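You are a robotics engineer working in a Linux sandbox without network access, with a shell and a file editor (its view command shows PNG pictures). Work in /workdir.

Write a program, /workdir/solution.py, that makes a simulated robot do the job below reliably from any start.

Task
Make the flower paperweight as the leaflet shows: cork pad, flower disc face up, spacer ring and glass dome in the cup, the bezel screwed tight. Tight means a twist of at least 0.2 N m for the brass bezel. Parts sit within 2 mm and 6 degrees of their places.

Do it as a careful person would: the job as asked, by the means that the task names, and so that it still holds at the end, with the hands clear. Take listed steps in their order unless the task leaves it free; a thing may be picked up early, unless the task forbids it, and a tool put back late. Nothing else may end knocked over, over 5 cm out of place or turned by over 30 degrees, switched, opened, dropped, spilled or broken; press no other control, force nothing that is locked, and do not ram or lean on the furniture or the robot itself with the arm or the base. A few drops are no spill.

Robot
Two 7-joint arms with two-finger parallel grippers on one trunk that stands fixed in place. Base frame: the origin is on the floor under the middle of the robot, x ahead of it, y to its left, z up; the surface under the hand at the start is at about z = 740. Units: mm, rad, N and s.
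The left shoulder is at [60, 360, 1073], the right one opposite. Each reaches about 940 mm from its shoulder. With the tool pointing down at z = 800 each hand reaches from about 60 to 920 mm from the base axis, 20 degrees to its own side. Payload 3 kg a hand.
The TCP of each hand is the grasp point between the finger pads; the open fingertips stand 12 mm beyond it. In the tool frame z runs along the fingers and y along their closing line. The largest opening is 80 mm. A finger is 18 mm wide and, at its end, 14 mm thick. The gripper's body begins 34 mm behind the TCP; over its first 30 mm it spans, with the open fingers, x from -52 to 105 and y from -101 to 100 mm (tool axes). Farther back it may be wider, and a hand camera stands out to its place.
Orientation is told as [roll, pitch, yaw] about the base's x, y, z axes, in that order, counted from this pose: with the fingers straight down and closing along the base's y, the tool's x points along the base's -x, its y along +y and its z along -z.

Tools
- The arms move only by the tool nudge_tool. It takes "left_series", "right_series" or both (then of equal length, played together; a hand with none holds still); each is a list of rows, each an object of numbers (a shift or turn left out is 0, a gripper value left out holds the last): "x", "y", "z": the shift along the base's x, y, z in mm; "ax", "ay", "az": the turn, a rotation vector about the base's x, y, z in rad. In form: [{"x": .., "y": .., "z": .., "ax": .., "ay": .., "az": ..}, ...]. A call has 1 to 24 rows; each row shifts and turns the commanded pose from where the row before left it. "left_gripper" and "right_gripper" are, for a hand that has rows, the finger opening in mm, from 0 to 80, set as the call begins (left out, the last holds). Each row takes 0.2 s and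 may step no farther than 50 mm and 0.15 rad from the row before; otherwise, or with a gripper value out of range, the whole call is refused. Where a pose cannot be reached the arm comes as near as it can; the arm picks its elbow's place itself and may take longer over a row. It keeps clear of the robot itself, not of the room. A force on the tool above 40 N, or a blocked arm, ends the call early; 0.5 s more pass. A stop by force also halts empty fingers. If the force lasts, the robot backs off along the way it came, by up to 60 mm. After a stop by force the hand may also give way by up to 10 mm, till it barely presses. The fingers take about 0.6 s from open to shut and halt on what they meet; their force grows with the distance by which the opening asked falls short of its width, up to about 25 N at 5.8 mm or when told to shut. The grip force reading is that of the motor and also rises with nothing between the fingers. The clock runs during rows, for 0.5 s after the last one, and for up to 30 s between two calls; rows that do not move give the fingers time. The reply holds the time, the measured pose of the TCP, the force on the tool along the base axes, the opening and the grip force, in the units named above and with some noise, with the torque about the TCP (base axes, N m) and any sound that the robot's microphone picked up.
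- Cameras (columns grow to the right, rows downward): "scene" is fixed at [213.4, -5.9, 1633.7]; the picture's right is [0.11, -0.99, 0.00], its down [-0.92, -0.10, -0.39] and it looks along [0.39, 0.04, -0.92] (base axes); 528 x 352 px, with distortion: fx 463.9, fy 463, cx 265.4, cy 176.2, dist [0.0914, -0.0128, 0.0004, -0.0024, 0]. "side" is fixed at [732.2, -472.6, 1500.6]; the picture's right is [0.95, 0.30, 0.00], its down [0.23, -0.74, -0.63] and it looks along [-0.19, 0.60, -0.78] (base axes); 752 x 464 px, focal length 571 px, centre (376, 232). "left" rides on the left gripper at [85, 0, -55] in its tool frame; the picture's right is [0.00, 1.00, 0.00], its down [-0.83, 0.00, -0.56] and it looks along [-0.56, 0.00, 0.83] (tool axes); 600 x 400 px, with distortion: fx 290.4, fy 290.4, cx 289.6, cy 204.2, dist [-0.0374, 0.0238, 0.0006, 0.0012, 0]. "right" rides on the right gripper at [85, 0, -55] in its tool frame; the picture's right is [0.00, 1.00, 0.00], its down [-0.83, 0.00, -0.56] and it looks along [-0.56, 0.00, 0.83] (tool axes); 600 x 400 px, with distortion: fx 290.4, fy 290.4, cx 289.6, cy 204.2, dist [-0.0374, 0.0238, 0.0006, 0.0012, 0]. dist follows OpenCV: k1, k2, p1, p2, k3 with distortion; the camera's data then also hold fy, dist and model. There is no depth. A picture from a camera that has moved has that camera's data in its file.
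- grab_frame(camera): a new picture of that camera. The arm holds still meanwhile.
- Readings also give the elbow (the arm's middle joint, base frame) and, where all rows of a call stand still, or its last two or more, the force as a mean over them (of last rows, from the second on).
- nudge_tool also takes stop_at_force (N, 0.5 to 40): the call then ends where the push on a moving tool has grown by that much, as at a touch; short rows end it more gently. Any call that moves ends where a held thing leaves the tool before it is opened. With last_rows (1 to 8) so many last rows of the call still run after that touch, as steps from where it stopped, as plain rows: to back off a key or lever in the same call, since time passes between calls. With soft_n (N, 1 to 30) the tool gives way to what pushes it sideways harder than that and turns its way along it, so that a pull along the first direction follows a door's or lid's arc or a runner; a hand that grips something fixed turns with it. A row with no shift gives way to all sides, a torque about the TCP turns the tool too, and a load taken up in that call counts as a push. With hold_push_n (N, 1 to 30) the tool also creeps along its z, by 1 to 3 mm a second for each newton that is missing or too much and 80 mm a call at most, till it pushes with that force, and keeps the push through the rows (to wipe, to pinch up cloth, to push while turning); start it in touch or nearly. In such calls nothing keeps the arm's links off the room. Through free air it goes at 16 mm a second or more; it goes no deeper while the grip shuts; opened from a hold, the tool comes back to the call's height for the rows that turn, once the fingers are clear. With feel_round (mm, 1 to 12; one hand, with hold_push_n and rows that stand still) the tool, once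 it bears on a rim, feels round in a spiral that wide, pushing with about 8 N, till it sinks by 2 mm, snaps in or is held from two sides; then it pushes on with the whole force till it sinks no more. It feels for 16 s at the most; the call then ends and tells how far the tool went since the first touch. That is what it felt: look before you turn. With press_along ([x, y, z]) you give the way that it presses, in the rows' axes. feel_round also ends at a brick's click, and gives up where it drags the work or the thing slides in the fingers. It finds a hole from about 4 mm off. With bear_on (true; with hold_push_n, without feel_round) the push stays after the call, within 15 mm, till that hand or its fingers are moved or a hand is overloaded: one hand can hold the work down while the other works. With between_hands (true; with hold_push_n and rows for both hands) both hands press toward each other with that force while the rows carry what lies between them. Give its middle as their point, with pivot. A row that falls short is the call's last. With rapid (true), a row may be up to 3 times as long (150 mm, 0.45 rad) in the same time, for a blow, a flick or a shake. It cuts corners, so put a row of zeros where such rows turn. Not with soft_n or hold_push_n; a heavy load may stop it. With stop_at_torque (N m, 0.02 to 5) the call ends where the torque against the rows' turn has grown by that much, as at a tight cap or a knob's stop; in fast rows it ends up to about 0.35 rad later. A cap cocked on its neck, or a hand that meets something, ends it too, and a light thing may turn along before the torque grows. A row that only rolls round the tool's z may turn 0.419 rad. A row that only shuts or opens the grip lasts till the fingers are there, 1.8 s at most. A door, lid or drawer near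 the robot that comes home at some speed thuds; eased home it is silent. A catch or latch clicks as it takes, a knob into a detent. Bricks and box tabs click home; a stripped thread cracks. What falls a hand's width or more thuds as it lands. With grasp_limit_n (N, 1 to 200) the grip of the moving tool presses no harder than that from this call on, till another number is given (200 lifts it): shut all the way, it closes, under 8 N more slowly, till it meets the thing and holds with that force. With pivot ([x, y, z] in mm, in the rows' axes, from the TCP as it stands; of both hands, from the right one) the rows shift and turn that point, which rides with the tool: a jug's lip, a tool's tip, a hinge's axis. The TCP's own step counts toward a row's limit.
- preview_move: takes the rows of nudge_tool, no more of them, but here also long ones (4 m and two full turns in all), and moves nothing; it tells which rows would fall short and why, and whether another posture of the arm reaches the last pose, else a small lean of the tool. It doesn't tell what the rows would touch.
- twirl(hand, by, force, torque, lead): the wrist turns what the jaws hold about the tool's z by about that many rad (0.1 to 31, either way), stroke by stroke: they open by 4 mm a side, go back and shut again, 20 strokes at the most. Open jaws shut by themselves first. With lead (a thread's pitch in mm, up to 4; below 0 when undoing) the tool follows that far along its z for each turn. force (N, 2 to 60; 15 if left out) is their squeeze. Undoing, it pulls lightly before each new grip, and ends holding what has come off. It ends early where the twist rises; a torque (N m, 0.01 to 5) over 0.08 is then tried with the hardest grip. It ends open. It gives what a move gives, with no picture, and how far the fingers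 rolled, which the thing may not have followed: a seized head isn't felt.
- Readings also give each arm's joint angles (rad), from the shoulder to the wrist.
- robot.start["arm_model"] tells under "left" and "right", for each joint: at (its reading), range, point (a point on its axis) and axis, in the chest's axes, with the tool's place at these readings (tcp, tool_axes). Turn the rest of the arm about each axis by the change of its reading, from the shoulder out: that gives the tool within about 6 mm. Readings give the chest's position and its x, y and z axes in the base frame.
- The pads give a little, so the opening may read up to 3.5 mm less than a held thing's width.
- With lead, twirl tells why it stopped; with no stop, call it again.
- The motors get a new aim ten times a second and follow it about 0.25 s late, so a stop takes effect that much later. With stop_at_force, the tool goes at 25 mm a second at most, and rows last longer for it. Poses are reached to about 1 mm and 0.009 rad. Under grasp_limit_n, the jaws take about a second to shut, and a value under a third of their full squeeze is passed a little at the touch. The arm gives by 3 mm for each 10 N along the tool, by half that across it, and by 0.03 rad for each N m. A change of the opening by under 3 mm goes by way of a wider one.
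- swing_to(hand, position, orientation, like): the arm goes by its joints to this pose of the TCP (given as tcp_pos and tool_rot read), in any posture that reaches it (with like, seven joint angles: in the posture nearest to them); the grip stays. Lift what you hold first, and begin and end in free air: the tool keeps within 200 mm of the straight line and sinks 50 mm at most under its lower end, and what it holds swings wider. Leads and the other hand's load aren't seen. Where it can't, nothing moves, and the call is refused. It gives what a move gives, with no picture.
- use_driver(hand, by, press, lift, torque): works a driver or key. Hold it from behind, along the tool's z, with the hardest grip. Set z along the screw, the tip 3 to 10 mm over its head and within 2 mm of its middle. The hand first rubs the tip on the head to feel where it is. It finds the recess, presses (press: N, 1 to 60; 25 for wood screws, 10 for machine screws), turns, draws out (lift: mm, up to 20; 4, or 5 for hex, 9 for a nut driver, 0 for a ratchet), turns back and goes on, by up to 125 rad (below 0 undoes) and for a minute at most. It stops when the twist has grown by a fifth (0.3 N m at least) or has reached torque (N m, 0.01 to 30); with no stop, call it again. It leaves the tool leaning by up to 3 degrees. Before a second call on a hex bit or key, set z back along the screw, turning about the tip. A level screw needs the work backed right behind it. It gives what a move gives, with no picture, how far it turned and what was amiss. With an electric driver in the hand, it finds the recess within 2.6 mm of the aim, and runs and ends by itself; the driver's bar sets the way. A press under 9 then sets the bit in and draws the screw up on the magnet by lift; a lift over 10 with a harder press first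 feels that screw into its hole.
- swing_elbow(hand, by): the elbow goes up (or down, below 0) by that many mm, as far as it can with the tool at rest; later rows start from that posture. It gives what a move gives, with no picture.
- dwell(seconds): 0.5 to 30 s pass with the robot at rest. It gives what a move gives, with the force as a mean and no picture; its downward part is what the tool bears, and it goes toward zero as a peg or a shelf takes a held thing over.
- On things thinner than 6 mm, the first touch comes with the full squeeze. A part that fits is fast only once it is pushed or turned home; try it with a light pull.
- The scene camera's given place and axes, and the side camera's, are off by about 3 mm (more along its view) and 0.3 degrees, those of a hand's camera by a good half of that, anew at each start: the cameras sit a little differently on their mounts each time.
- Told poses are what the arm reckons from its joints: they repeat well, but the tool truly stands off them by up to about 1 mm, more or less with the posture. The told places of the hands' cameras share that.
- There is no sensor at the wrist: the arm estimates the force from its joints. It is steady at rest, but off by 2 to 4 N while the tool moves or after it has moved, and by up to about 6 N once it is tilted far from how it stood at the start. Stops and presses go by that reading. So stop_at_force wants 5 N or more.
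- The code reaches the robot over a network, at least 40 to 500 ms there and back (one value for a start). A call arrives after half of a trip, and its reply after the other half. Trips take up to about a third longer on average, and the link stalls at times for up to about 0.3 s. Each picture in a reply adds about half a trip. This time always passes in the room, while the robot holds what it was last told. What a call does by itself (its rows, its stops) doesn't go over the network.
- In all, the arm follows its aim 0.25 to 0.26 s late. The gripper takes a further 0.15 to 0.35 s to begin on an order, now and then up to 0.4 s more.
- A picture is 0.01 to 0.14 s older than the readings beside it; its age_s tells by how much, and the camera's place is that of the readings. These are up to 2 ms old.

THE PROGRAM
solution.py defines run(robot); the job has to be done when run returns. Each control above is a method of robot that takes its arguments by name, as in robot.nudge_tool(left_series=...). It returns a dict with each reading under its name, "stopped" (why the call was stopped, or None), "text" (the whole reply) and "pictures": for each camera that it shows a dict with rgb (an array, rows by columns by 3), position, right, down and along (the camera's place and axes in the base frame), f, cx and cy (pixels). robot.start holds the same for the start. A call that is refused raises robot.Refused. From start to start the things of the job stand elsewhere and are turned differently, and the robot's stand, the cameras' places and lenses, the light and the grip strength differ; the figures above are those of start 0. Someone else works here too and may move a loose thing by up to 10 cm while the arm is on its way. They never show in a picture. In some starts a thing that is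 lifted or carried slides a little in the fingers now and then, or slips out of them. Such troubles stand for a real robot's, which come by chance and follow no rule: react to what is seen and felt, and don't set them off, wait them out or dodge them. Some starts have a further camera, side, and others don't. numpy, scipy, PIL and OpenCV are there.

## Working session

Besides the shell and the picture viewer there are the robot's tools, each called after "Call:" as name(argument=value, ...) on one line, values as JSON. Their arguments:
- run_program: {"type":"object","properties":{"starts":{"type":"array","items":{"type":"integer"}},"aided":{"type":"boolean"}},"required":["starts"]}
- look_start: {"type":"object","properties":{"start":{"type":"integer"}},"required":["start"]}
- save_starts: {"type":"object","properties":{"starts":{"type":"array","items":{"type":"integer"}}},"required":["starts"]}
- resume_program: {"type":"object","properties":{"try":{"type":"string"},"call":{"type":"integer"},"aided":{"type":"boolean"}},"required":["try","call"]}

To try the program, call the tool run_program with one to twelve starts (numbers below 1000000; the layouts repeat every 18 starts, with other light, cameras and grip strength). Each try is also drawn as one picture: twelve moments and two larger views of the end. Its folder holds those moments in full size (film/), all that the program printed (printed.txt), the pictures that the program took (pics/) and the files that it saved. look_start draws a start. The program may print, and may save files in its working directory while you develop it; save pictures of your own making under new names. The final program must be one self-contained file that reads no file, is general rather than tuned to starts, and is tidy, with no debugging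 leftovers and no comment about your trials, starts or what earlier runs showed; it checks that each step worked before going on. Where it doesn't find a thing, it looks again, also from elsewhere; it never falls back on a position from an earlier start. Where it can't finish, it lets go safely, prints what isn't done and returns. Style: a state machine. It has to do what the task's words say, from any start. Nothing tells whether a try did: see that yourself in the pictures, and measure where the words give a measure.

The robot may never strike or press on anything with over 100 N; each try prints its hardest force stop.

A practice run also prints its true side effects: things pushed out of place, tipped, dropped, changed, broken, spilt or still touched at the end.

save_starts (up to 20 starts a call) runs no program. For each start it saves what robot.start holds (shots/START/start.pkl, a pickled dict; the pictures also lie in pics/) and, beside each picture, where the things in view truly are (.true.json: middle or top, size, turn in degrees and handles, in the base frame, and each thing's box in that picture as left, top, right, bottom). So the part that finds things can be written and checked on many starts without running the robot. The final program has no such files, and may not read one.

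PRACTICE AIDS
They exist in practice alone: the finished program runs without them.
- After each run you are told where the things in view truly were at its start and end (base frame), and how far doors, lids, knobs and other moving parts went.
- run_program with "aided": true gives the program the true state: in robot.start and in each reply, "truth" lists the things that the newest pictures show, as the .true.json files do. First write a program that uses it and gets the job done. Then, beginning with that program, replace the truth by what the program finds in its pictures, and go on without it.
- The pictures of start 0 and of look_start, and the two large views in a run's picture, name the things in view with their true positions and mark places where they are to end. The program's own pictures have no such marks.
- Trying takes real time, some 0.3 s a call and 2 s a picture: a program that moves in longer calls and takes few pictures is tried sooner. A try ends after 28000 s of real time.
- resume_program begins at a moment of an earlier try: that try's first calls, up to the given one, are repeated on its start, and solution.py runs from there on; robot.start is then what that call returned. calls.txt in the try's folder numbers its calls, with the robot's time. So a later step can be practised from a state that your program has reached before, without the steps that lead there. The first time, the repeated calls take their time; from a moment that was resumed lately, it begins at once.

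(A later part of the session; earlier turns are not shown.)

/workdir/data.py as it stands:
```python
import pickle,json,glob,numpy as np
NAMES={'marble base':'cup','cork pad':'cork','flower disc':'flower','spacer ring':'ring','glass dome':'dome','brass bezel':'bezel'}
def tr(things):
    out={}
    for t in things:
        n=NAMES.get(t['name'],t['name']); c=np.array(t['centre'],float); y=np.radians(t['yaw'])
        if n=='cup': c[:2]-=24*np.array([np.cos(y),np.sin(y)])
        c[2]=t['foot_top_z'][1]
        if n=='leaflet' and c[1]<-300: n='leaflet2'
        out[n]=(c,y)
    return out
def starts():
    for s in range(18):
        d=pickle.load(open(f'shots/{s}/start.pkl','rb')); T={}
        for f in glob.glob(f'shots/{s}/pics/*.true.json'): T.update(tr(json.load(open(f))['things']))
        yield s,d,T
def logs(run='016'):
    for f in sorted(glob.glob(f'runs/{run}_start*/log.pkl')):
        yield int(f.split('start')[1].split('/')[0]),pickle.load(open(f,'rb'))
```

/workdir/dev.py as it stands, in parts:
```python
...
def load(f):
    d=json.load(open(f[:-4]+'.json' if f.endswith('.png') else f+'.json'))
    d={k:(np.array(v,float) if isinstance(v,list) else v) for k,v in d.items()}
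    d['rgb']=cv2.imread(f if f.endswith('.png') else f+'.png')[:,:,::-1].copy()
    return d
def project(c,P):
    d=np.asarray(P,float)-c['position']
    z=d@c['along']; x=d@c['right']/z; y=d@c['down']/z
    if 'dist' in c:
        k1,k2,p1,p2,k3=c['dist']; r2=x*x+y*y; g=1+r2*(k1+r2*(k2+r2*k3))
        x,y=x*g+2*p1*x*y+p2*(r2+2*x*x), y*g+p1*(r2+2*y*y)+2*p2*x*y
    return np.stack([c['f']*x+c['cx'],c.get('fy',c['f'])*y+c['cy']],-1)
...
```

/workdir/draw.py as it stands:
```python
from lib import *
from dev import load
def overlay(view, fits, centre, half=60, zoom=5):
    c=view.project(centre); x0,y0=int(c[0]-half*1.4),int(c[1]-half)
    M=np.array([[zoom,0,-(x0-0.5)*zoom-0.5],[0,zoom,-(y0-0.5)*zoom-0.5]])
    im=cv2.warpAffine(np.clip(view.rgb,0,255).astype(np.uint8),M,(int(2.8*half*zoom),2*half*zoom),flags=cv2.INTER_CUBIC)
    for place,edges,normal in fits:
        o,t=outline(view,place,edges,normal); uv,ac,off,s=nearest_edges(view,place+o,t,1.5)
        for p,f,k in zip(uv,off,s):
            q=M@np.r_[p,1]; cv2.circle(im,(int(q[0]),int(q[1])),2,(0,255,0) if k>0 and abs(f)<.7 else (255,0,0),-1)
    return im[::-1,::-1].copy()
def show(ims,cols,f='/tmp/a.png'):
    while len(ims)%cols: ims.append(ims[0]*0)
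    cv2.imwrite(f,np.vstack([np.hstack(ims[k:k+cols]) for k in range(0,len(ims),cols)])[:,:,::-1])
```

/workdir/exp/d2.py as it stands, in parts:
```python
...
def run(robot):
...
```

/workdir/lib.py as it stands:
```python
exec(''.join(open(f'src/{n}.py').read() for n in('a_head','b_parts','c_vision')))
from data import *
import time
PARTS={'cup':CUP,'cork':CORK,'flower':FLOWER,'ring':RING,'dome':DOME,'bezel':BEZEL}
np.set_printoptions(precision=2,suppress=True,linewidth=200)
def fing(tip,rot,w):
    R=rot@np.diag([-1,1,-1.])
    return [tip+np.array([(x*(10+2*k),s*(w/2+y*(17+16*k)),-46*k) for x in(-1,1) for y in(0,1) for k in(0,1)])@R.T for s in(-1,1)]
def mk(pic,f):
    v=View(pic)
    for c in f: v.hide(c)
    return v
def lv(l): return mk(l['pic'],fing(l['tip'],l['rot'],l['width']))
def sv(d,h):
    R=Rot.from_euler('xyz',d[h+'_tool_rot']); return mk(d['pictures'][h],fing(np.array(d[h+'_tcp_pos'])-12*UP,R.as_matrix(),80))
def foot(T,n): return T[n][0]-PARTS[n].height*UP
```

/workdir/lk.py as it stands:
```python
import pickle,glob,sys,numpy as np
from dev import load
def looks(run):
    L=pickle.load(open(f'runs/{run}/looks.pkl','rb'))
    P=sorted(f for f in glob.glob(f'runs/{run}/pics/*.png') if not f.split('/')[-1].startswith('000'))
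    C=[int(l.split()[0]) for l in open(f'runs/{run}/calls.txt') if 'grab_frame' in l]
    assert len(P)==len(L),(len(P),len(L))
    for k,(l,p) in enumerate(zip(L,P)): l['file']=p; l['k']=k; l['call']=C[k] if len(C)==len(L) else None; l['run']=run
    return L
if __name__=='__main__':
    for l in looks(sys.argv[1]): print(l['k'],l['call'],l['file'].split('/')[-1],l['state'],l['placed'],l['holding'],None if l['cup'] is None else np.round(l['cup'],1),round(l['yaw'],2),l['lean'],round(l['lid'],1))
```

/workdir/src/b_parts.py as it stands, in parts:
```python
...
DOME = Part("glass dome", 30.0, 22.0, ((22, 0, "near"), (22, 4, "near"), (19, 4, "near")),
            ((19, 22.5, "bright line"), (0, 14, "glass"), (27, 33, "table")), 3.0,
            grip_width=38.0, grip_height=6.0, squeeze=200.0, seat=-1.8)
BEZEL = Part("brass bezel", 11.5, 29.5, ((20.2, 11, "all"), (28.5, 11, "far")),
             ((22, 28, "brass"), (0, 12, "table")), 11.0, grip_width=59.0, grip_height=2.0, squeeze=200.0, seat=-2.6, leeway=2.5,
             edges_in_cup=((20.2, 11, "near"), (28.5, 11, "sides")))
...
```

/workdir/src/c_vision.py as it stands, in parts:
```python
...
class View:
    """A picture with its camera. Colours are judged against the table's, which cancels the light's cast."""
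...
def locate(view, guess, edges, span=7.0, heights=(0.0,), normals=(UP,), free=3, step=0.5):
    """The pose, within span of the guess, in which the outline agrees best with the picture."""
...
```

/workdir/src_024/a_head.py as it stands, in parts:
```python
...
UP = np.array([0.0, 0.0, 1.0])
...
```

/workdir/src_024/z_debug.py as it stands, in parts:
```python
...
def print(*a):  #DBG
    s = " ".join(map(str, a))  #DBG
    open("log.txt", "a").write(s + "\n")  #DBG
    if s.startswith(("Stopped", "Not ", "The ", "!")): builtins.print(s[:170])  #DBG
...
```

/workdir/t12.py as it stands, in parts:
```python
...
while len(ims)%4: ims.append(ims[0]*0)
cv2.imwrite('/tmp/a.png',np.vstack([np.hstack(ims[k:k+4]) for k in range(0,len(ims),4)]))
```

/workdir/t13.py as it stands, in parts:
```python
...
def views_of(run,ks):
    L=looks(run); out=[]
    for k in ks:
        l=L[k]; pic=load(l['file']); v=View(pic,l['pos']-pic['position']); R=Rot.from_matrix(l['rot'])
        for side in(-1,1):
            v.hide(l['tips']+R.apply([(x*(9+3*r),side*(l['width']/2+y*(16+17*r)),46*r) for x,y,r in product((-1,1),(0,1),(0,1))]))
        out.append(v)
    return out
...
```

Call:
run_program(starts=[2,3,4,5,7,8,9,12,13,15])

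```text
start 2: the program ran to its end; ended at 453 s after 258 calls; force stops 0; side effects: none; picture: runs/026_start2/film.png
truly, at the start (base frame, mm): marble base middle [592.0, 38.0, 757.0], turned 11.0 degrees; cork pad middle [600.0, 159.0, 754.0], turned -85.0 degrees; flower disc middle [525.0, 152.0, 753.0], turned -85.0 degrees; spacer ring middle [675.0, 166.0, 753.0], turned -85.0 degrees; glass dome middle [684.0, -122.0, 755.0], turned -74.0 degrees; brass bezel middle [582.0, -97.0, 746.0], turned 55.0 degrees; disc rest middle [600.0, 159.0, 746.0], turned -85.0 degrees; letter t block middle [630.0, -370.0, 752.0], turned -93.0 degrees; letter n block middle [560.0, -435.0, 752.0], turned -92.0 degrees; letter h block middle [635.0, -435.0, 752.0], turned -86.0 degrees; leaflet middle [844.0, -40.0, 873.0], turned -90.0 degrees; fern block middle [706.0, -405.0, 752.0], turned -88.0 degrees
truly, at the end (base frame, mm): marble base middle [592.0, 38.0, 757.0], turned 11.0 degrees; cork pad middle [569.0, 33.0, 765.0], turned -84.0 degrees; flower disc middle [570.0, 33.0, 769.0], turned 12.0 degrees; spacer ring middle [569.0, 34.0, 772.0], turned -83.0 degrees; glass dome middle [569.0, 33.0, 788.0], turned -69.0 degrees; brass bezel middle [653.0, -43.0, 746.0], turned 142.0 degrees; letter n block middle [560.0, -435.0, 752.0], turned -92.0 degrees; letter h block middle [635.0, -435.0, 752.0], turned -86.0 degrees; letter t block middle [630.0, -370.0, 752.0], turned -93.0 degrees; type chase middle [650.0, -580.0, 747.0], turned -90.0 degrees; fern block middle [706.0, -405.0, 752.0], turned -88.0 degrees; disc rest middle [600.0, 159.0, 746.0], turned -85.0 degrees; leaflet middle [847.0, -580.0, 873.0], turned -90.0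 degrees
! drop glass dome at 13 from the cup
Stopped in PLACE: dropped
! drop brass bezel at 30 from the cup
Stopped in PLACE: dropped
Not finished, as the step PICK keeps failing: the brass bezel is not in place, the bezel is not tight.
! time 453.2

start 3: the program ran to its end; ended at 539 s after 264 calls; force stops 0; side effects: none; picture: runs/026_start3/film.png
truly, at the start (base frame, mm): marble base middle [673.0, 39.0, 757.0], turned -141.0 degrees; cork pad middle [710.0, 194.0, 754.0], turned -92.0 degrees; flower disc middle [635.0, 197.0, 753.0], turned -92.0 degrees; spacer ring middle [785.0, 192.0, 753.0], turned -92.0 degrees; glass dome middle [665.0, -194.0, 755.0], turned -140.0 degrees; brass bezel middle [643.0, -101.0, 746.0], turned 55.0 degrees; disc rest middle [710.0, 194.0, 746.0], turned -92.0 degrees; letter t block middle [730.0, -270.0, 752.0], turned -93.0 degrees; letter n block middle [660.0, -335.0, 752.0], turned -92.0 degrees; letter h block middle [735.0, -335.0, 752.0], turned -86.0 degrees; fern block middle [806.0, -305.0, 752.0], turned -88.0 degrees; type chase middle [750.0, -480.0, 747.0], turned -90.0 degrees; leaflet middle [948.0, 73.0, 873.0], turned -90.0 degrees
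truly, at the end (base frame, mm): marble base middle [673.0, 39.0, 757.0], turned -141.0 degrees; cork pad middle [692.0, 55.0, 765.0], turned -92.0 degrees; flower disc middle [693.0, 54.0, 769.0], turned -139.0 degrees; spacer ring middle [692.0, 55.0, 772.0], turned -92.0 degrees; glass dome middle [692.0, 59.0, 788.0], turned -147.0 degrees; brass bezel middle [643.0, -101.0, 746.0], turned 55.0 degrees; letter n block middle [660.0, -335.0, 752.0], turned -92.0 degrees; type chase middle [750.0, -480.0, 747.0], turned -90.0 degrees; letter h block middle [735.0, -335.0, 752.0], turned -86.0 degrees; letter t block middle [730.0, -270.0, 752.0], turned -93.0 degrees; disc rest middle [710.0, 194.0, 746.0], turned -92.0 degrees
! drop glass dome at 5 from the cup
Stopped in PLACE: dropped
Not finished, as the step CHECK keeps failing: the glass dome is not in place, the brass bezel is not in place, the bezel is not tight.
! time 539.0

start 4: the program ran to its end; ended at 476 s after 176 calls; force stops 0; side effects: none; picture: runs/026_start4/film.png
truly, at the start (base frame, mm): marble base middle [788.0, -12.0, 757.0], turned -33.0 degrees; cork pad middle [757.0, 136.0, 754.0], turned -89.0 degrees; flower disc middle [682.0, 134.0, 753.0], turned -89.0 degrees; spacer ring middle [832.0, 137.0, 753.0], turned -89.0 degrees; glass dome middle [801.0, -251.0, 755.0], turned 62.0 degrees; brass bezel middle [687.0, -216.0, 746.0], turned 35.0 degrees; disc rest middle [757.0, 136.0, 746.0], turned -89.0 degrees; letter n block middle [710.0, -385.0, 752.0], turned -92.0 degrees
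truly, at the end (base frame, mm): marble base middle [788.0, -12.0, 757.0], turned -33.0 degrees; cork pad middle [768.0, 1.0, 765.0], turned -109.0 degrees; flower disc middle [769.0, 1.0, 769.0], turned -31.0 degrees; spacer ring middle [784.0, 28.0, 761.0], turned -75.0 degrees; glass dome middle [801.0, -251.0, 755.0], turned 62.0 degrees; brass bezel middle [687.0, -216.0, 746.0], turned 35.0 degrees; letter n block middle [710.0, -385.0, 752.0], turned -92.0 degrees; letter h block middle [785.0, -385.0, 752.0], turned -86.0 degrees; letter t block middle [780.0, -320.0, 752.0], turned -93.0 degrees; type chase middle [800.0, -530.0, 747.0], turned -90.0 degrees
Stopped in PLACE: stopped in row 6 (left hand): the held thing left the tool; the commanded pose is now the measured one
Stopped in PICK: the spacer ring is not in the fingers
Not finished, as no hand can get at the spacer ring: the spacer ring is not in place, the glass dome is not in place, the brass bezel is not in place, the bezel is not ti
! time 476.3

start 5: the program ran to its end; ended at 553 s after 292 calls; force stops 0; side effects: none; picture: runs/026_start5/film.png
truly, at the start (base frame, mm): marble base middle [602.0, 0.0, 757.0], turned 174.0 degrees; cork pad middle [624.0, 156.0, 754.0], turned -120.0 degrees; flower disc middle [559.0, 193.0, 753.0], turned -120.0 degrees; spacer ring middle [690.0, 118.0, 753.0], turned -120.0 degrees; glass dome middle [699.0, -99.0, 755.0], turned 175.0 degrees; brass bezel middle [599.0, -238.0, 746.0], turned 139.0 degrees; letter t block middle [630.0, -320.0, 752.0], turned -93.0 degrees; letter n block middle [560.0, -385.0, 752.0], turned -92.0 degrees; letter h block middle [635.0, -385.0, 752.0], turned -86.0 degrees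; fern block middle [706.0, -355.0, 752.0], turned -88.0 degrees; disc rest middle [624.0, 156.0, 746.0], turned -120.0 degrees; type chase middle [650.0, -530.0, 747.0], turned -90.0 degrees; leaflet middle [847.0, -530.0, 873.0], turned -90.0 degrees; leaflet middle [844.0, 10.0, 873.0], turned -90.0 degrees
truly, at the end (base frame, mm): marble base middle [602.0, 0.0, 757.0], turned 174.0 degrees; cork pad middle [627.0, -3.0, 765.0], turned -120.0 degrees; flower disc middle [626.0, -2.0, 769.0], turned 176.0 degrees; spacer ring middle [626.0, -3.0, 772.0], turned -115.0 degrees; glass dome middle [627.0, -3.0, 788.0], turned -140.0 degrees; brass bezel middle [529.0, -89.0, 746.0], turned -153.0 degrees; letter n block middle [560.0, -385.0, 752.0], turned -92.0 degrees; letter h block middle [635.0, -385.0, 752.0], turned -86.0 degrees; type chase middle [650.0, -530.0, 747.0], turned -90.0 degrees; letter t block middle [630.0, -320.0, 752.0], turned -93.0 degrees; fern block middle [706.0, -355.0, 752.0], turned -88.0 degrees; disc rest middle [624.0, 156.0, 746.0], turned -120.0 degrees; daisy block middle [706.0, -695.0, 752.0], turned -88.0 degrees; leaflet middle [847.0, -530.0, 873.0], turned -90.0 degrees
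! drop glass dome at 27 from the cup
Stopped in PLACE: dropped
! drop brass bezel at 19 from the cup
Stopped in PLACE: dropped
Not finished, as the step PICK keeps failing: the brass bezel is not in place, the bezel is not tight.
! time 552.5

start 7: the program ran to its end; ended at 301 s after 174 calls; force stops 0; side effects: none; picture: runs/026_start7/film.png
truly, at the start (base frame, mm): marble base middle [607.0, 10.0, 757.0], turned 32.0 degrees; cork pad middle [642.0, 161.0, 754.0], turned -89.0 degrees; flower disc middle [567.0, 160.0, 753.0], turned -89.0 degrees; spacer ring middle [717.0, 162.0, 753.0], turned -89.0 degrees; glass dome middle [723.0, -98.0, 755.0], turned 12.0 degrees; brass bezel middle [694.0, -225.0, 746.0], turned 153.0 degrees; letter t block middle [680.0, -320.0, 752.0], turned -93.0 degrees; letter n block middle [610.0, -385.0, 752.0], turned -92.0 degrees; disc rest middle [642.0, 161.0, 746.0], turned -89.0 degrees; letter h block middle [685.0, -385.0, 752.0], turned -86.0 degrees; fern block middle [756.0, -355.0, 752.0], turned -88.0 degrees; leaflet middle [894.0, 10.0, 873.0], turned -90.0 degrees; type chase middle [700.0, -530.0, 747.0], turned -90.0 degrees
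truly, at the end (base frame, mm): marble base middle [607.0, 10.0, 757.0], turned 32.0 degrees; cork pad middle [588.0, -3.0, 765.0], turned -89.0 degrees; flower disc middle [588.0, -3.0, 769.0], turned 32.0 degrees; spacer ring middle [588.0, -3.0, 772.0], turned -89.0 degrees; glass dome middle [587.0, -3.0, 788.0], turned 12.0 degrees; brass bezel middle [587.0, -3.0, 778.0], turned 152.0 degrees; letter n block middle [610.0, -385.0, 752.0], turned -92.0 degrees; letter h block middle [685.0, -385.0, 752.0], turned -86.0 degrees; letter t block middle [680.0, -320.0, 752.0], turned -93.0 degrees; type chase middle [700.0, -530.0, 747.0], turned -90.0 degrees; fern block middle [756.0, -355.0, 752.0], turned -88.0 degrees; disc rest middle [642.0, 161.0, 746.0], turned -89.0 degrees
! drop glass dome at 37 from the cup
Stopped in PLACE: dropped
! drop brass bezel at 2 from the cup
Stopped in PLACE: dropped
The paperweight is assembled; its bezel is down on its seat and withstands a twist of 0.28 N m.
! time 300.4

start 8: the program ran to its end; ended at 455 s after 290 calls; force stops 0; side effects: none; picture: runs/026_start8/film.png
truly, at the start (base frame, mm): marble base middle [696.0, 112.0, 757.0], turned -129.0 degrees; cork pad middle [716.0, 252.0, 754.0], turned -76.0 degrees; flower disc middle [643.0, 234.0, 753.0], turned -76.0 degrees; spacer ring middle [788.0, 271.0, 753.0], turned -76.0 degrees; glass dome middle [763.0, -44.0, 755.0], turned 77.0 degrees; brass bezel middle [642.0, -18.0, 746.0], turned -141.0 degrees; letter t block middle [730.0, -220.0, 752.0], turned -93.0 degrees; letter n block middle [660.0, -285.0, 752.0], turned -92.0 degrees; letter h block middle [735.0, -285.0, 752.0], turned -86.0 degrees; fern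 block middle [806.0, -255.0, 752.0], turned -88.0 degrees; type chase middle [750.0, -430.0, 747.0], turned -90.0 degrees; disc rest middle [716.0, 252.0, 746.0], turned -76.0 degrees; leaflet middle [947.0, -430.0, 873.0], turned -90.0 degrees; leaflet middle [947.0, 102.0, 873.0], turned -90.0 degrees
truly, at the end (base frame, mm): marble base middle [696.0, 112.0, 757.0], turned -129.0 degrees; cork pad middle [711.0, 130.0, 765.0], turned -76.0 degrees; flower disc middle [712.0, 131.0, 769.0], turned -130.0 degrees; spacer ring middle [710.0, 131.0, 772.0], turned -66.0 degrees; glass dome middle [720.0, 11.0, 755.0], turned -43.0 degrees; brass bezel middle [642.0, -18.0, 746.0], turned -141.0 degrees; letter n block middle [660.0, -285.0, 752.0], turned -92.0 degrees; type chase middle [750.0, -430.0, 747.0], turned -90.0 degrees; letter h block middle [735.0, -285.0, 752.0], turned -86.0 degrees; disc rest middle [716.0, 252.0, 746.0], turned -76.0 degrees; letter t block middle [730.0, -220.0, 752.0], turned -93.0 degrees
! drop glass dome at 33 from the cup
Stopped in PLACE: dropped
Not finished, as the step SET_ASIDE keeps failing: the glass dome is not in place, the brass bezel is not in place, the bezel is not tight.
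! time 454.7

start 9: the program crashed; ended at 277 s after 143 calls; force stops 0; side effects: none; picture: runs/026_start9/film.png
truly, at the start (base frame, mm): marble base middle [633.0, 8.0, 757.0], turned -133.0 degrees; cork pad middle [647.0, 174.0, 754.0], turned -88.0 degrees; flower disc middle [572.0, 171.0, 753.0], turned -88.0 degrees; spacer ring middle [722.0, 176.0, 753.0], turned -88.0 degrees; glass dome middle [748.0, -139.0, 755.0], turned -77.0 degrees; brass bezel middle [579.0, -184.0, 746.0], turned -72.0 degrees; disc rest middle [647.0, 174.0, 746.0], turned -88.0 degrees; letter t block middle [680.0, -320.0, 752.0], turned -93.0 degrees; letter n block middle [610.0, -385.0, 752.0], turned -92.0 degrees; letter h block middle [685.0, -385.0, 752.0], turned -86.0 degrees; fern block middle [756.0, -355.0, 752.0], turned -88.0 degrees
truly, at the end (base frame, mm): marble base middle [575.0, -40.0, 757.0], turned -135.0 degrees; cork pad middle [592.0, -24.0, 765.0], turned -88.0 degrees; flower disc middle [592.0, -23.0, 769.0], turned -135.0 degrees; spacer ring middle [592.0, -23.0, 772.0], turned -88.0 degrees; glass dome middle [643.0, -55.0, 755.0], turned -76.0 degrees; brass bezel middle [579.0, -184.0, 746.0], turned -72.0 degrees; disc rest middle [647.0, 174.0, 746.0], turned -88.0 degrees; letter t block middle [680.0, -320.0, 752.0], turned -93.0 degrees; leaflet middle [894.0, 10.0, 873.0], turned -90.0 degrees; fern block middle [756.0, -355.0, 752.0], turned -88.0 degrees; letter h block middle [685.0, -385.0, 752.0], turned -86.0 degrees; letter n block middle [610.0, -385.0, 752.0], turned -92.0 degrees; type chase middle [700.0, -530.0, 747.0], turned -90.0 degrees
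! drop glass dome at 68 from the cup
Stopped in PLACE: dropped
Traceback (most recent call last):
  File "solution.py", line 1456, in run
    j.run()
    ~~~~~^^
  File "solution.py", line 936, in run
    state = getattr(self, state.name.lower())()
  File "solution.py", line 1085, in survey
    if count > 1 and self.bench.take_stock(views, loose, self.part, sure=0.05 if count < len(VANTAGES) else 0.015):
                     ~~~~~~~~~~~~~~~~~~~~~^^^^^^^^^^^^^^^^^^^^^^^^^^^^^^^^^^^^^^^^^^^^^^^^^^^^^^^^^^^^^^^^^^^^^^^^
  File "solution.py", line 729, in take_stock
    pose, score = search_anywhere(views, part, allowed, self.fell_at)
                  ~~~~~~~~~~~~~~~^^^^^^^^^^^^^^^^^^^^^^^^^^^^^^^^^^^^
  File "solution.py", line 401, in search_anywhere
    pose, score = search(views, side, floors, allowed) if leans_from is None else search_aslant(views, side, fell_at, leans_from)
                                                                                  ~~~~~~~~~~~~~^^^^^^^^^^^^^^^^^^^^^^^^^^^^^^^^^^
  File "solution.py", line 382, in search_aslant
    score = sum(cv2.dilate(agreement(view, places.reshape(-1, 3), part.edges, normal, 24).reshape(places.shape[:2]), np.ones((2, 2)))
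  File "solution.py", line 382, in <genexpr>
    score = sum(cv2.dilate(agreement(view, places.reshape(-1, 3), part.edges, normal, 24).reshape(places.shape[:2]), np.ones((2, 2)))
                           ~~~~~~~~~^^^^^^^^^^^^^^^^^^^^^^^^^^^^^^^^^^^^^^^^^^^^^^^^^^^^^
  File "solution.py", line 275, in agreement
    field = cv2.remap(view.field, uv[..., 0], uv[..., 1], cv2.INTER_LINEAR)
cv2.error: OpenCV(4.12.0) /io/opencv/modules/imgproc/src/imgwarp.cpp:1703: error: (-215:Assertion failed) !_map1.empty() in function 'remap'

start 12: the program ran to its end; ended at 364 s after 196 calls; force stops 0; side effects: none; picture: runs/026_start12/film.png
truly, at the start (base frame, mm): marble base middle [579.0, -271.0, 757.0], turned -7.0 degrees; cork pad middle [621.0, 63.0, 754.0], turned -69.0 degrees; flower disc middle [550.0, 37.0, 753.0], turned -69.0 degrees; spacer ring middle [691.0, 89.0, 753.0], turned -69.0 degrees; glass dome middle [607.0, -68.0, 755.0], turned 48.0 degrees; brass bezel middle [513.0, -143.0, 746.0], turned -126.0 degrees; disc rest middle [621.0, 63.0, 746.0], turned -69.0 degrees; letter n block middle [560.0, -435.0, 752.0], turned -92.0 degrees; letter h block middle [635.0, -435.0, 752.0], turned -86.0 degrees; letter t block middle [630.0, -370.0, 752.0], turned -93.0 degrees; fern block middle [706.0, -405.0, 752.0], turned -88.0 degrees; leaflet middle [844.0, -40.0, 873.0], turned -90.0 degrees; type chase middle [650.0, -580.0, 747.0], turned -90.0 degrees; leaflet middle [847.0, -580.0, 873.0], turned -90.0 degrees
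truly, at the end (base frame, mm): marble base middle [578.0, -271.0, 757.0], turned -7.0 degrees; cork pad middle [554.0, -268.0, 765.0], turned -69.0 degrees; flower disc middle [555.0, -268.0, 769.0], turned -7.0 degrees; spacer ring middle [554.0, -268.0, 772.0], turned -61.0 degrees; glass dome middle [554.0, -268.0, 788.0], turned 96.0 degrees; brass bezel middle [554.0, -268.0, 778.0], turned -127.0 degrees; letter n block middle [560.0, -435.0, 752.0], turned -92.0 degrees; letter h block middle [635.0, -435.0, 752.0], turned -86.0 degrees; letter t block middle [630.0, -370.0, 752.0], turned -93.0 degrees; type chase middle [650.0, -580.0, 747.0], turned -90.0 degrees; fern block middle [706.0, -405.0, 752.0], turned -88.0 degrees; leaflet middle [847.0, -580.0, 873.0], turned -90.0 degrees
! drop glass dome at 44 from the cup
Stopped in PLACE: dropped
! drop brass bezel at 70 from the cup
Stopped in PLACE: dropped
The paperweight is assembled; its bezel is down on its seat and withstands a twist of 0.28 N m.
! time 364.3

start 13: the program ran to its end; ended at 327 s after 192 calls; force stops 0; side effects: none; picture: runs/026_start13/film.png
truly, at the start (base frame, mm): marble base middle [573.0, -43.0, 757.0], turned 143.0 degrees; cork pad middle [596.0, 140.0, 754.0], turned -62.0 degrees; flower disc middle [530.0, 104.0, 753.0], turned -62.0 degrees; spacer ring middle [662.0, 176.0, 753.0], turned -62.0 degrees; glass dome middle [503.0, -194.0, 755.0], turned -147.0 degrees; brass bezel middle [699.0, -215.0, 746.0], turned -96.0 degrees; disc rest middle [596.0, 140.0, 746.0], turned -62.0 degrees; letter n block middle [560.0, -385.0, 752.0], turned -92.0 degrees; letter t block middle [630.0, -320.0, 752.0], turned -93.0 degrees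; letter h block middle [635.0, -385.0, 752.0], turned -86.0 degrees; fern block middle [706.0, -355.0, 752.0], turned -88.0 degrees; leaflet middle [844.0, 10.0, 873.0], turned -90.0 degrees; type chase middle [650.0, -530.0, 747.0], turned -90.0 degrees
truly, at the end (base frame, mm): marble base middle [573.0, -43.0, 757.0], turned 143.0 degrees; cork pad middle [593.0, -58.0, 765.0], turned -61.0 degrees; flower disc middle [593.0, -57.0, 769.0], turned 143.0 degrees; spacer ring middle [593.0, -57.0, 772.0], turned -50.0 degrees; glass dome middle [593.0, -57.0, 788.0], turned -115.0 degrees; brass bezel middle [593.0, -57.0, 778.0], turned -96.0 degrees; letter n block middle [560.0, -385.0, 752.0], turned -92.0 degrees; letter h block middle [635.0, -385.0, 752.0], turned -86.0 degrees; type chase middle [650.0, -530.0, 747.0], turned -90.0 degrees; letter t block middle [630.0, -320.0, 752.0], turned -93.0 degrees; fern block middle [706.0, -355.0, 752.0], turned -88.0 degrees; disc rest middle [596.0, 140.0, 746.0], turned -62.0 degrees; daisy block middle [706.0, -695.0, 752.0], turned -88.0 degrees; leaflet middle [847.0, -530.0, 873.0], turned -90.0 degrees
Stopped in PLACE: stopped in row 1 (left hand): the held thing left the tool; the commanded pose is now the measured one
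! drop brass bezel at 5 from the cup
Stopped in PLACE: dropped
The paperweight is assembled; its bezel is down on its seat and withstands a twist of 0.28 N m.
! time 327.4

start 15: the program ran to its end; ended at 717 s after 330 calls; force stops 2, the hardest at 40 N; side effects: none; picture: runs/026_start15/film.png
truly, at the start (base frame, mm): marble base middle [676.0, -198.0, 757.0], turned -67.0 degrees; cork pad middle [650.0, 190.0, 754.0], turned -98.0 degrees; flower disc middle [575.0, 200.0, 753.0], turned -98.0 degrees; spacer ring middle [724.0, 179.0, 753.0], turned -98.0 degrees; glass dome middle [691.0, -64.0, 755.0], turned -122.0 degrees; brass bezel middle [567.0, 80.0, 746.0], turned 137.0 degrees; letter n block middle [610.0, -385.0, 752.0], turned -92.0 degrees; letter t block middle [680.0, -320.0, 752.0], turned -93.0 degrees; letter h block middle [685.0, -385.0, 752.0], turned -86.0 degrees; fern block middle [756.0, -355.0, 752.0], turned -88.0 degrees; type chase middle [700.0, -530.0, 747.0], turned -90.0 degrees; disc rest middle [650.0, 190.0, 746.0], turned -98.0 degrees; leaflet middle [897.0, -530.0, 873.0], turned -90.0 degrees
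truly, at the end (base frame, mm): 
! drop glass dome at 38 from the cup
Stopped in PLACE: dropped
Stopped in PLACE: stopped in row 1 (right hand): the held thing left the tool; the commanded pose is now the measured one
! drop brass bezel at 26 from the cup
Stopped in PLACE: dropped
Stopped in PICK: stopped in row 17 (right hand): the force on the tool passed its limit at 40 N (the readings are from after the stop); the commanded pose is now the meas
Stopped in PICK: stopped in row 17 (right hand): the force on the tool passed its limit at 40 N (the readings are from after the stop); the commanded pose is now the meas
Not finished, as the step PICK keeps failing: the brass bezel is not in place, the bezel is not tight.
! time 717.0
```

```bash
cd /workdir; f(){ grep -v "look \|  cup \|settle\|see cup" runs/026_start$1/log.txt | cut -c1-100; }; echo == 4; f 4 | sed -n '/left the tool/,$p' | grep -v "glass dome \[\|brass bezel \[" | head -40; echo == 15; f 15 | sed -n '/drop brass/,$p' | head -48
```

```text
== 4
Stopped in PLACE: stopped in row 6 (left hand): the held thing left the tool; the commanded pose is 
RECOVER spacer ring left
   fell at [768.   1. 784.] 16.8
CHECK spacer ring left
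   see spacer ring 0.56 [772.7  -2.2 771.3] 0.0
   above seat -inf
   see spacer ring 0.46 [759.1   4.8 782.3] 8.2
SURVEY spacer ring left
   spacer ring [784.  31. 759.] 0.1
CHOOSE spacer ring left
PICK spacer ring left
   see spacer ring 0.44 [792.7  30.2 751. ] 61.9
   see spacer ring 0.41 [781.3  27.1 764.1] 61.9
SURVEY spacer ring left
   spacer ring [784.  31. 759.] 0.096
CHOOSE spacer ring left
PICK spacer ring left
   see spacer ring 0.4 [779.   16.8 750.9] 18.6
   see spacer ring 0.41 [780.7  26.4 764.9] 61.9
SURVEY spacer ring left
   spacer ring [784.  31. 759.] 0.073
CHOOSE spacer ring left
PICK spacer ring left
   see spacer ring 0.45 [775.5  19.  750.5] 26.9
   see spacer ring 0.47 [787.7  20.9 746.8] 28.2
SURVEY spacer ring left
   spacer ring [ 875. -327.  775.] 0.064
CHOOSE spacer ring left
PICK spacer ring left
   see spacer ring 0.65 [ 881.5 -340.8  774.5] 35.5
   stance 0.0 0.26 19.6 694
   grip 0.2
Stopped in PICK: the spacer ring is not in the fingers
RECOVER spacer ring right
   fell at [ 885. -342.  769.] 0.2
SURVEY spacer ring right
   spacer ring [890.  23. 775.] 0.055
CHOOSE spacer ring right
Not finished, as no hand can get at the spacer ring: the spacer ring is not in place, the glass dome
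! time 476.3
== 15
! drop brass bezel at 26 from the cup
Stopped in PLACE: dropped
RECOVER brass bezel right
   fell at [ 654. -152.  817.] 72.0
CHECK brass bezel right
   see brass bezel 0.21 [ 661.7 -181.3  772.8] 0.0
   above seat -inf
   see brass bezel 0.54 [ 673.8 -174.4  775.5] 0.0
SURVEY brass bezel right
   brass bezel [589. -69. 740.] 0.246
CHOOSE brass bezel right
PICK brass bezel right
   see brass bezel 0.55 [588.4 -71.8 742.7] 0.0
   see brass bezel 0.82 [592.8 -70.  732.1] 0.0
   stance 0.48 0.0 0.0 533
   felt [590.97 -69.32 740.5 ] [ 1.7 -0.5 -0.2]
CHOOSE brass bezel right
PICK brass bezel right
   see brass bezel 0.76 [593.1 -69.8 732. ] 0.0
   stance -0.09 0.0 0.2 533
   felt [591.42 -68.7  740.3 ] [-0.4  0.3  0. ]
CHOOSE brass bezel right
PICK brass bezel right
   see brass bezel 0.79 [593.1 -69.9 731.9] 0.0
   stance -0.65 0.0 0.3 533
Stopped in PICK: stopped in row 17 (right hand): the force on the tool passed its limit at 40 N (the
RECOVER brass bezel right
SURVEY brass bezel right
   brass bezel [590. -71. 740.] 0.239
CHOOSE brass bezel right
PICK brass bezel right
   see brass bezel 0.56 [589.4 -67.1 742. ] 0.0
   see brass bezel 0.71 [592.9 -69.8 731.9] 0.0
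   stance -0.65 0.0 0.3 533
   felt [592.55 -69.69 740.4 ] [0.2 0.3 1. ]
CHOOSE brass bezel right
PICK brass bezel right
   see brass bezel 0.71 [592.9 -69.6 732.2] 0.0
   stance 1.88 0.0 0.4 533
   felt [592.4  -70.19 740.3 ] [0.2 0.4 1.9]
CHOOSE brass bezel right
PICK brass bezel right
   see brass bezel 0.73 [592.4 -68.7 731.8] 0.0
   stance -1.79 0.18 5.8 596
   felt [592.84 -66.76 740.59] [1.2 1.8 0.1]
CHOOSE brass bezel left
PICK brass bezel left
   see brass bezel 0.79 [592.9 -70.  732.4] 0.0
```

```bash
cd /workdir && cat > pk.py <<'E'
import sys,cv2,numpy as np,json
from lk import looks
# pk.py cols run:k[:x,y,z] ...
ims=[]
from lib import View
from dev import load
for a in sys.argv[2:]:
    run,k,*p=a.split(':'); L=looks(run.replace('_','_start')); l=L[int(k)]; im=cv2.imread(l['file'])
    v=View(load(l['file'])); p=np.array(eval(p[0]),float) if p else l['point']-[0,0,45]
    c=v.project(p); sc=np.linalg.norm(v.pos-p)/290*2.6
    im=cv2.warpAffine(im,np.array([[sc,0,170-sc*c[0]],[0,sc,135-sc*c[1]]]),(340,270),flags=cv2.INTER_CUBIC)[::-1,::-1].copy()
    cv2.putText(im,f"{run} {l['k']} {l['state']}",(5,15),0,.5,(0,0,255),1); ims.append(im)
n=int(sys.argv[1])
while len(ims)%n: ims.append(ims[0]*0)
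cv2.imwrite('/tmp/a.png',np.vstack([np.hstack(ims[k:k+n]) for k in range(0,len(ims),n)]))
E
for s in 2 3 4 5 8 15; do echo == $s; python lk.py 026_start$s | awk '{printf "%s:%s%s ", $1, substr($4,1,3), $5} END{print ""}'; done
```

```text
== 2
0:SUR0 1:SUR0 2:SUR0 3:SUR0 4:CAL0 5:CAL0 6:CAL0 7:CAL0 8:PIC0 9:PLA0 10:CHE0 11:PIC1 12:PLA1 13:CHE1 14:ORI1 15:PIC2 16:PLA2 17:CHE2 18:PIC3 19:CHE3 20:CHE3 21:PIC4 22:CHE4 23:SUR4 24:SUR4 25:SUR4 26:SUR4 27:PIC4 28:PIC4 29:PIC4 30:PIC4 31:PIC4 32:PIC4 33:PIC4 34:PIC4 35:PIC4 36:PIC4 37:PIC4 38:PIC4 
== 3
0:SUR0 1:SUR0 2:SUR0 3:SUR0 4:CAL0 5:CAL0 6:CAL0 7:CAL0 8:PIC0 9:PLA0 10:CHE0 11:PIC1 12:PLA1 13:CHE1 14:ORI1 15:PIC2 16:PLA2 17:CHE2 18:PIC3 19:CHE3 20:CHE3 21:CHE3 22:CHE3 23:CHE3 24:CHE3 
== 4
0:SUR0 1:SUR0 2:SUR0 3:SUR0 4:CAL0 5:CAL0 6:CAL0 7:CAL0 8:PIC0 9:PLA0 10:CHE0 11:PIC1 12:PIC1 13:PLA1 14:CHE1 15:ORI1 16:PIC2 17:CHE2 18:SUR2 19:SUR2 20:SUR2 21:SUR2 22:PIC2 23:PIC2 24:SUR2 25:SUR2 26:SUR2 27:SUR2 28:PIC2 29:PIC2 30:SUR2 31:SUR2 32:SUR2 33:SUR2 34:PIC2 35:PIC2 36:SUR2 37:SUR2 38:SUR2 39:SUR2 40:PIC2 41:SUR2 42:SUR2 43:SUR2 44:SUR2 
== 5
0:SUR0 1:SUR0 2:SUR0 3:SUR0 4:CAL0 5:CAL0 6:CAL0 7:CAL0 8:PIC0 9:PLA0 10:CHE0 11:PIC1 12:PLA1 13:CHE1 14:ORI1 15:PIC2 16:PLA2 17:CHE2 18:PIC3 19:CHE3 20:SUR3 21:SUR3 22:SUR3 23:SUR3 24:PIC3 25:PLA3 26:CHE3 27:PIC4 28:CHE4 29:CHE4 30:SUR4 31:SUR4 32:SUR4 33:SUR4 34:PIC4 35:PIC4 36:SET4 37:PIC4 38:PIC4 39:PIC4 40:PIC4 41:PIC4 42:PIC4 43:PIC4 44:PIC4 45:PIC4 46:PIC4 
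== 8
0:SUR0 1:SUR0 2:SUR0 3:SUR0 4:CAL0 5:CAL0 6:CAL0 7:CAL0 8:PIC0 9:PLA0 10:CHE0 11:PIC1 12:PLA1 13:CHE1 14:ORI1 15:PIC2 16:PLA2 17:CHE2 18:PIC3 19:CHE3 20:SUR3 21:SUR3 22:SUR3 23:SUR3 24:PIC3 25:SET3 26:PIC3 27:PIC3 28:SUR3 29:SUR3 30:SUR3 31:SUR3 32:PIC3 33:SET3 34:PIC3 35:PIC3 36:SUR3 37:SUR3 38:SUR3 39:SUR3 40:PIC3 41:SET3 42:PIC3 43:SET3 44:PIC3 45:PIC3 46:SUR3 47:SUR3 48:SUR3 49:SUR3 50:PIC3 51:SET3 52:PIC3 53:PIC3 54:SUR3 55:SUR3 56:SUR3 57:SUR3 58:PIC3 59:SET3 60:PIC3 61:PIC3 
== 15
0:SUR0 1:SUR0 2:SUR0 3:SUR0 4:CAL0 5:CAL0 6:CAL0 7:CAL0 8:PIC0 9:PLA0 10:CHE0 11:PIC1 12:PLA1 13:CHE1 14:ORI1 15:ORI1 16:PIC2 17:PLA2 18:CHE2 19:PIC3 20:CHE3 21:SUR3 22:SUR3 23:SUR3 24:SUR3 25:PIC3 26:SUR3 27:SUR3 28:SUR3 29:SUR3 30:PIC3 31:PLA3 32:CHE3 33:PIC4 34:CHE4 35:SUR4 36:SUR4 37:SUR4 38:SUR4 39:PIC4 40:PIC4 41:PIC4 42:PIC4 43:SUR4 44:SUR4 45:SUR4 46:SUR4 47:PIC4 48:PIC4 49:PIC4 50:PIC4 51:PIC4 52:PIC4 53:SUR4 54:SUR4 55:SUR4 56:SUR4 57:PIC4 58:PIC4 59:SUR4 60:SUR4 61:SUR4 62:SUR4 63:PIC4 64:SET4 65:PIC4 
```

```bash
cd /workdir && python pk.py 4 026_2:21:'(582,-97,745)' 026_2:27:'(653,-43,745)' 026_5:34:'(540,-80,745)' 026_15:39:'(590,-69,745)' 026_3:19:'(692,55,780)' 026_3:24:'(692,55,780)' 026_8:18:'(763,-44,750)' 026_8:58:'(720,11,750)' 026_4:17:'(775,15,765)' 026_4:20:'(784,28,761)' 026_4:22:'(784,28,761)' 026_4:19:'(784,28,761)' 026_5:28:'(627,-3,780)' 026_5:29:'(627,-3,780)' 026_8:24 026_8:25:'(720,11,810)'; f(){ grep -v "look \|  cup \|settle\|see cup" runs/026_start$1/log.txt | cut -c1-100; }; echo == 8; f 8 | sed -n '/drop glass/,$p' | grep -v "brass bezel \[" | head -24;  echo == 3; f 3 | sed -n '/drop glass/,$p' | head -14; echo == 5; f 5 | sed -n '/drop brass/,$p' | head -24
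```

```text
== 8
! drop glass dome at 33 from the cup
Stopped in PLACE: dropped
RECOVER glass dome left
   fell at [721. 100. 817.] 51.0
CHECK glass dome left
   above seat -inf
SURVEY glass dome left
   glass dome [735.  69. 760.] 0.239
CHOOSE glass dome left
PICK glass dome left
   see glass dome 0.83 [731.2  67.9 765.5] 0.0
   stance -0.7 0.0 0.1 650
   grip 42.9
SET_ASIDE glass dome left
   see glass dome 0.9 [720.7  11.7 820. ] 0.0
   felt [720.12  10.61 760.7 ] [-0.1  0.7 -0.7]
CHOOSE glass dome left
PICK glass dome left
   see glass dome 0.55 [731.1   6.  734.5] 0.0
   see glass dome 0.54 [731.8   5.7 739.8] 0.0
SURVEY glass dome left
   glass dome [724.  11. 760.] 0.28
CHOOSE glass dome left
PICK glass dome left
== 3
! drop glass dome at 5 from the cup
Stopped in PLACE: dropped
RECOVER glass dome right
   fell at [695.  50. 816.] 51.5
CHECK glass dome right
   felt [696.15  55.51 814.6 ] [ 1.6 -0.2  1.8]
   above seat 10.93
   see glass dome 0.52 [688.1  55.5 774.8] 0.0
SWEEP_IN glass dome right
CHECK glass dome right
   felt [696.12  54.98 814.3 ] [ 2.3 -1.   3.2]
   above seat 10.63
   see glass dome 0.48 [692.1  55.9 767.9] 0.0
SWEEP_IN glass dome right
== 5
! drop brass bezel at 19 from the cup
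Stopped in PLACE: dropped
RECOVER brass bezel right
   fell at [623. -22. 817.] 71.5
CHECK brass bezel right
   see brass bezel 0.72 [620.4   2.4 773. ] 0.0
   above seat 6.79
   see brass bezel 0.41 [634.9  -6.8 772.6] 0.0
SWEEP_IN brass bezel left
CHECK brass bezel left
   see brass bezel 0.22 [621.1  -6.2 773. ] 0.0
   above seat -inf
   see brass bezel 0.39 [635.8  -2.4 773.1] 0.0
SURVEY brass bezel left
   brass bezel [621. -78. 747.] 0.313
CHOOSE brass bezel left
PICK brass bezel left
   see brass bezel 0.63 [621.2 -74.5 735.1] 7.2
CHOOSE brass bezel left
PICK brass bezel left
   see brass bezel 0.66 [619.6 -74.6 737.2] 7.2
   stance 1.92 0.0 0.5 553
   grip 58.0
SET_ASIDE brass bezel right
```

View /tmp/a.png

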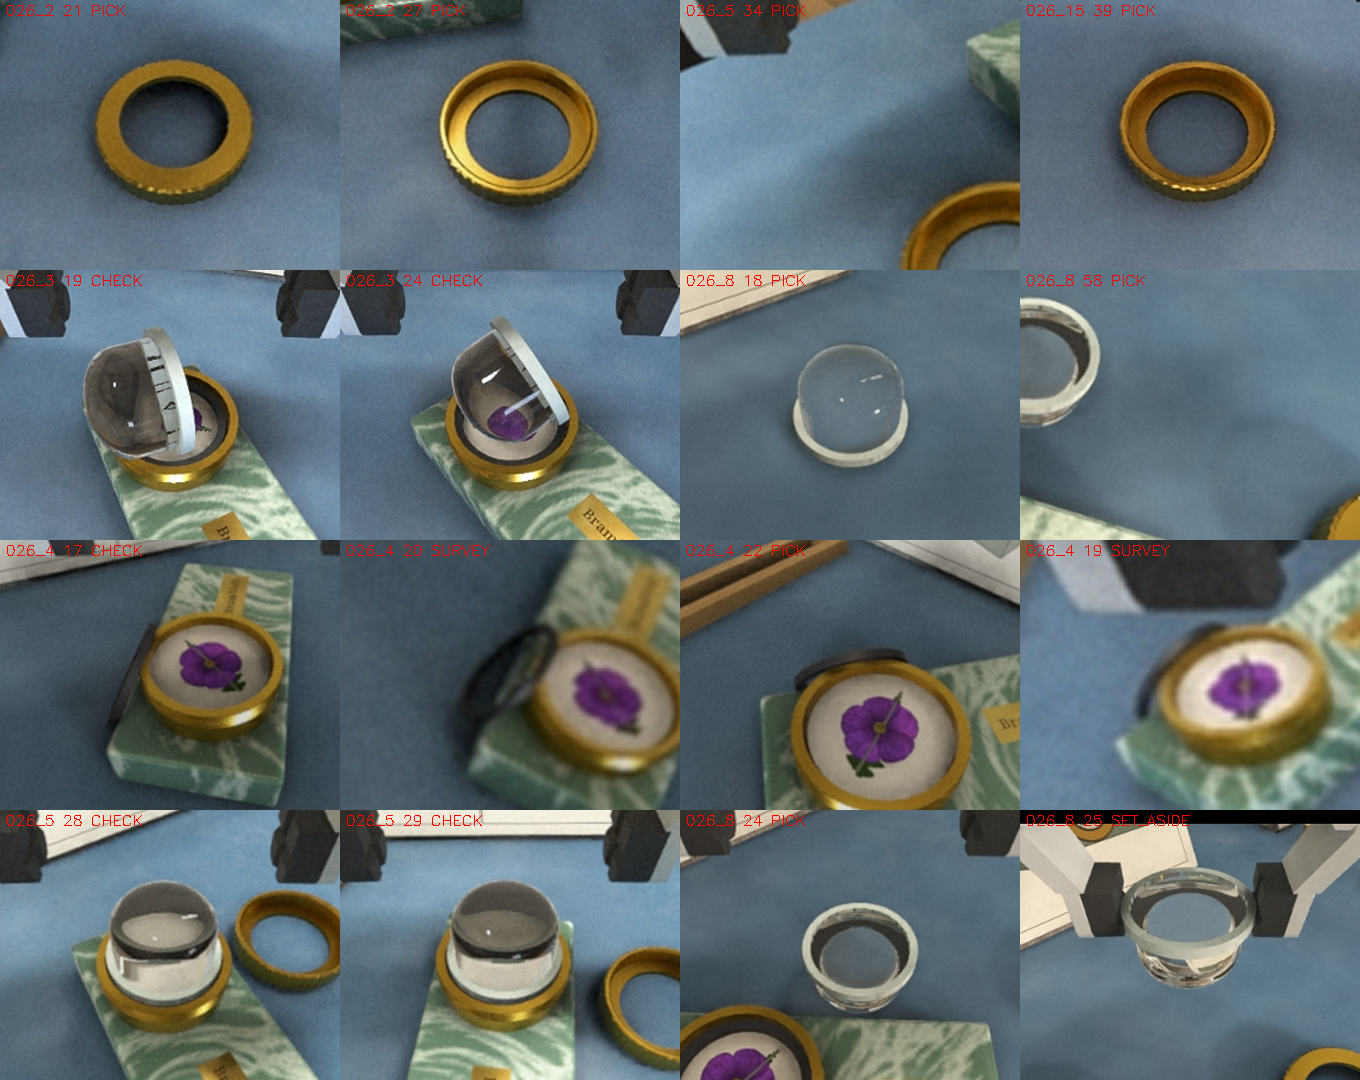

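```bash
cd /workdir && cat > t17.py <<'E'
from t13 import *
from draw import overlay,show
ims=[]
B=((29.2,11.3,"far"),(26.4,11.3,"near"),(20.2,0.3,"far"),(29.4,0.5,"near"))
D=((22,30,"far"),(22,26,"near"),(19,30,"all"))
for run,k,p,E,part in [('026_start2',27,(653,-43,740),B,BEZEL),('026_start2',33,(653,-43,740),B,BEZEL),('026_start15',39,(591,-70,740),B,BEZEL),('026_start2',24,(653,-43,740),B,BEZEL),('026_start2',21,(582,-97,740),B,BEZEL),
   ('026_start8',24,(731,68,740),D,DOME),('026_start8',26,(721,11,740),D,DOME),('026_start8',30,(721,11,740),D,DOME),('026_start8',18,(763,-44,740),D,DOME)]:
    v,=views_of(run,[k]); p=np.array(p,float)
    q=locate(v,p,E,10,np.arange(-3,3.1,1.5)); u=locate(v,p,part.edges,10,np.arange(-3,3.1,1.5))
    print(run,k,q.place,round(q.share,2),'upright',u.place,round(u.share,2))
    s=np.linalg.norm(v.pos-p); ims.append(cv2.resize(overlay(v,[(q.place,E,UP)],p+10*UP,half=int(11000/s),zoom=4),(490,350)))
show(ims,3)
E
python t17.py
```

```text
026_start2 27 [653.73 -42.07 738.52] 0.9 upright [653.16 -46.73 741.12] 0.53
026_start2 33 [653.43 -42.06 738.6 ] 0.9 upright [652.84 -46.63 741.12] 0.56
026_start15 39 [593.54 -69.32 739.21] 0.79 upright [588.45 -72.02 742.8 ] 0.55
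026_start2 24 [661.65 -57.55 723.38] 0.52 upright [652.02 -45.72 731.07] 0.76
026_start2 21 [577.27 -97.46 744.7 ] 0.53 upright [582.64 -95.8  739.53] 1.0
026_start8 24 [731.33  67.84 739.32] 0.9 upright [736.21  61.74 751.45] 0.47
026_start8 26 [721.19  11.26 739.43] 0.93 upright [721.41  11.08 764.98] 0.7
026_start8 30 [721.63  10.38 738.73] 0.88 upright [735.53  -4.53 733.64] 0.62
026_start8 18 [755.33 -39.85 736.19] 0.26 upright [763.54 -44.43 739.23] 0.93
```

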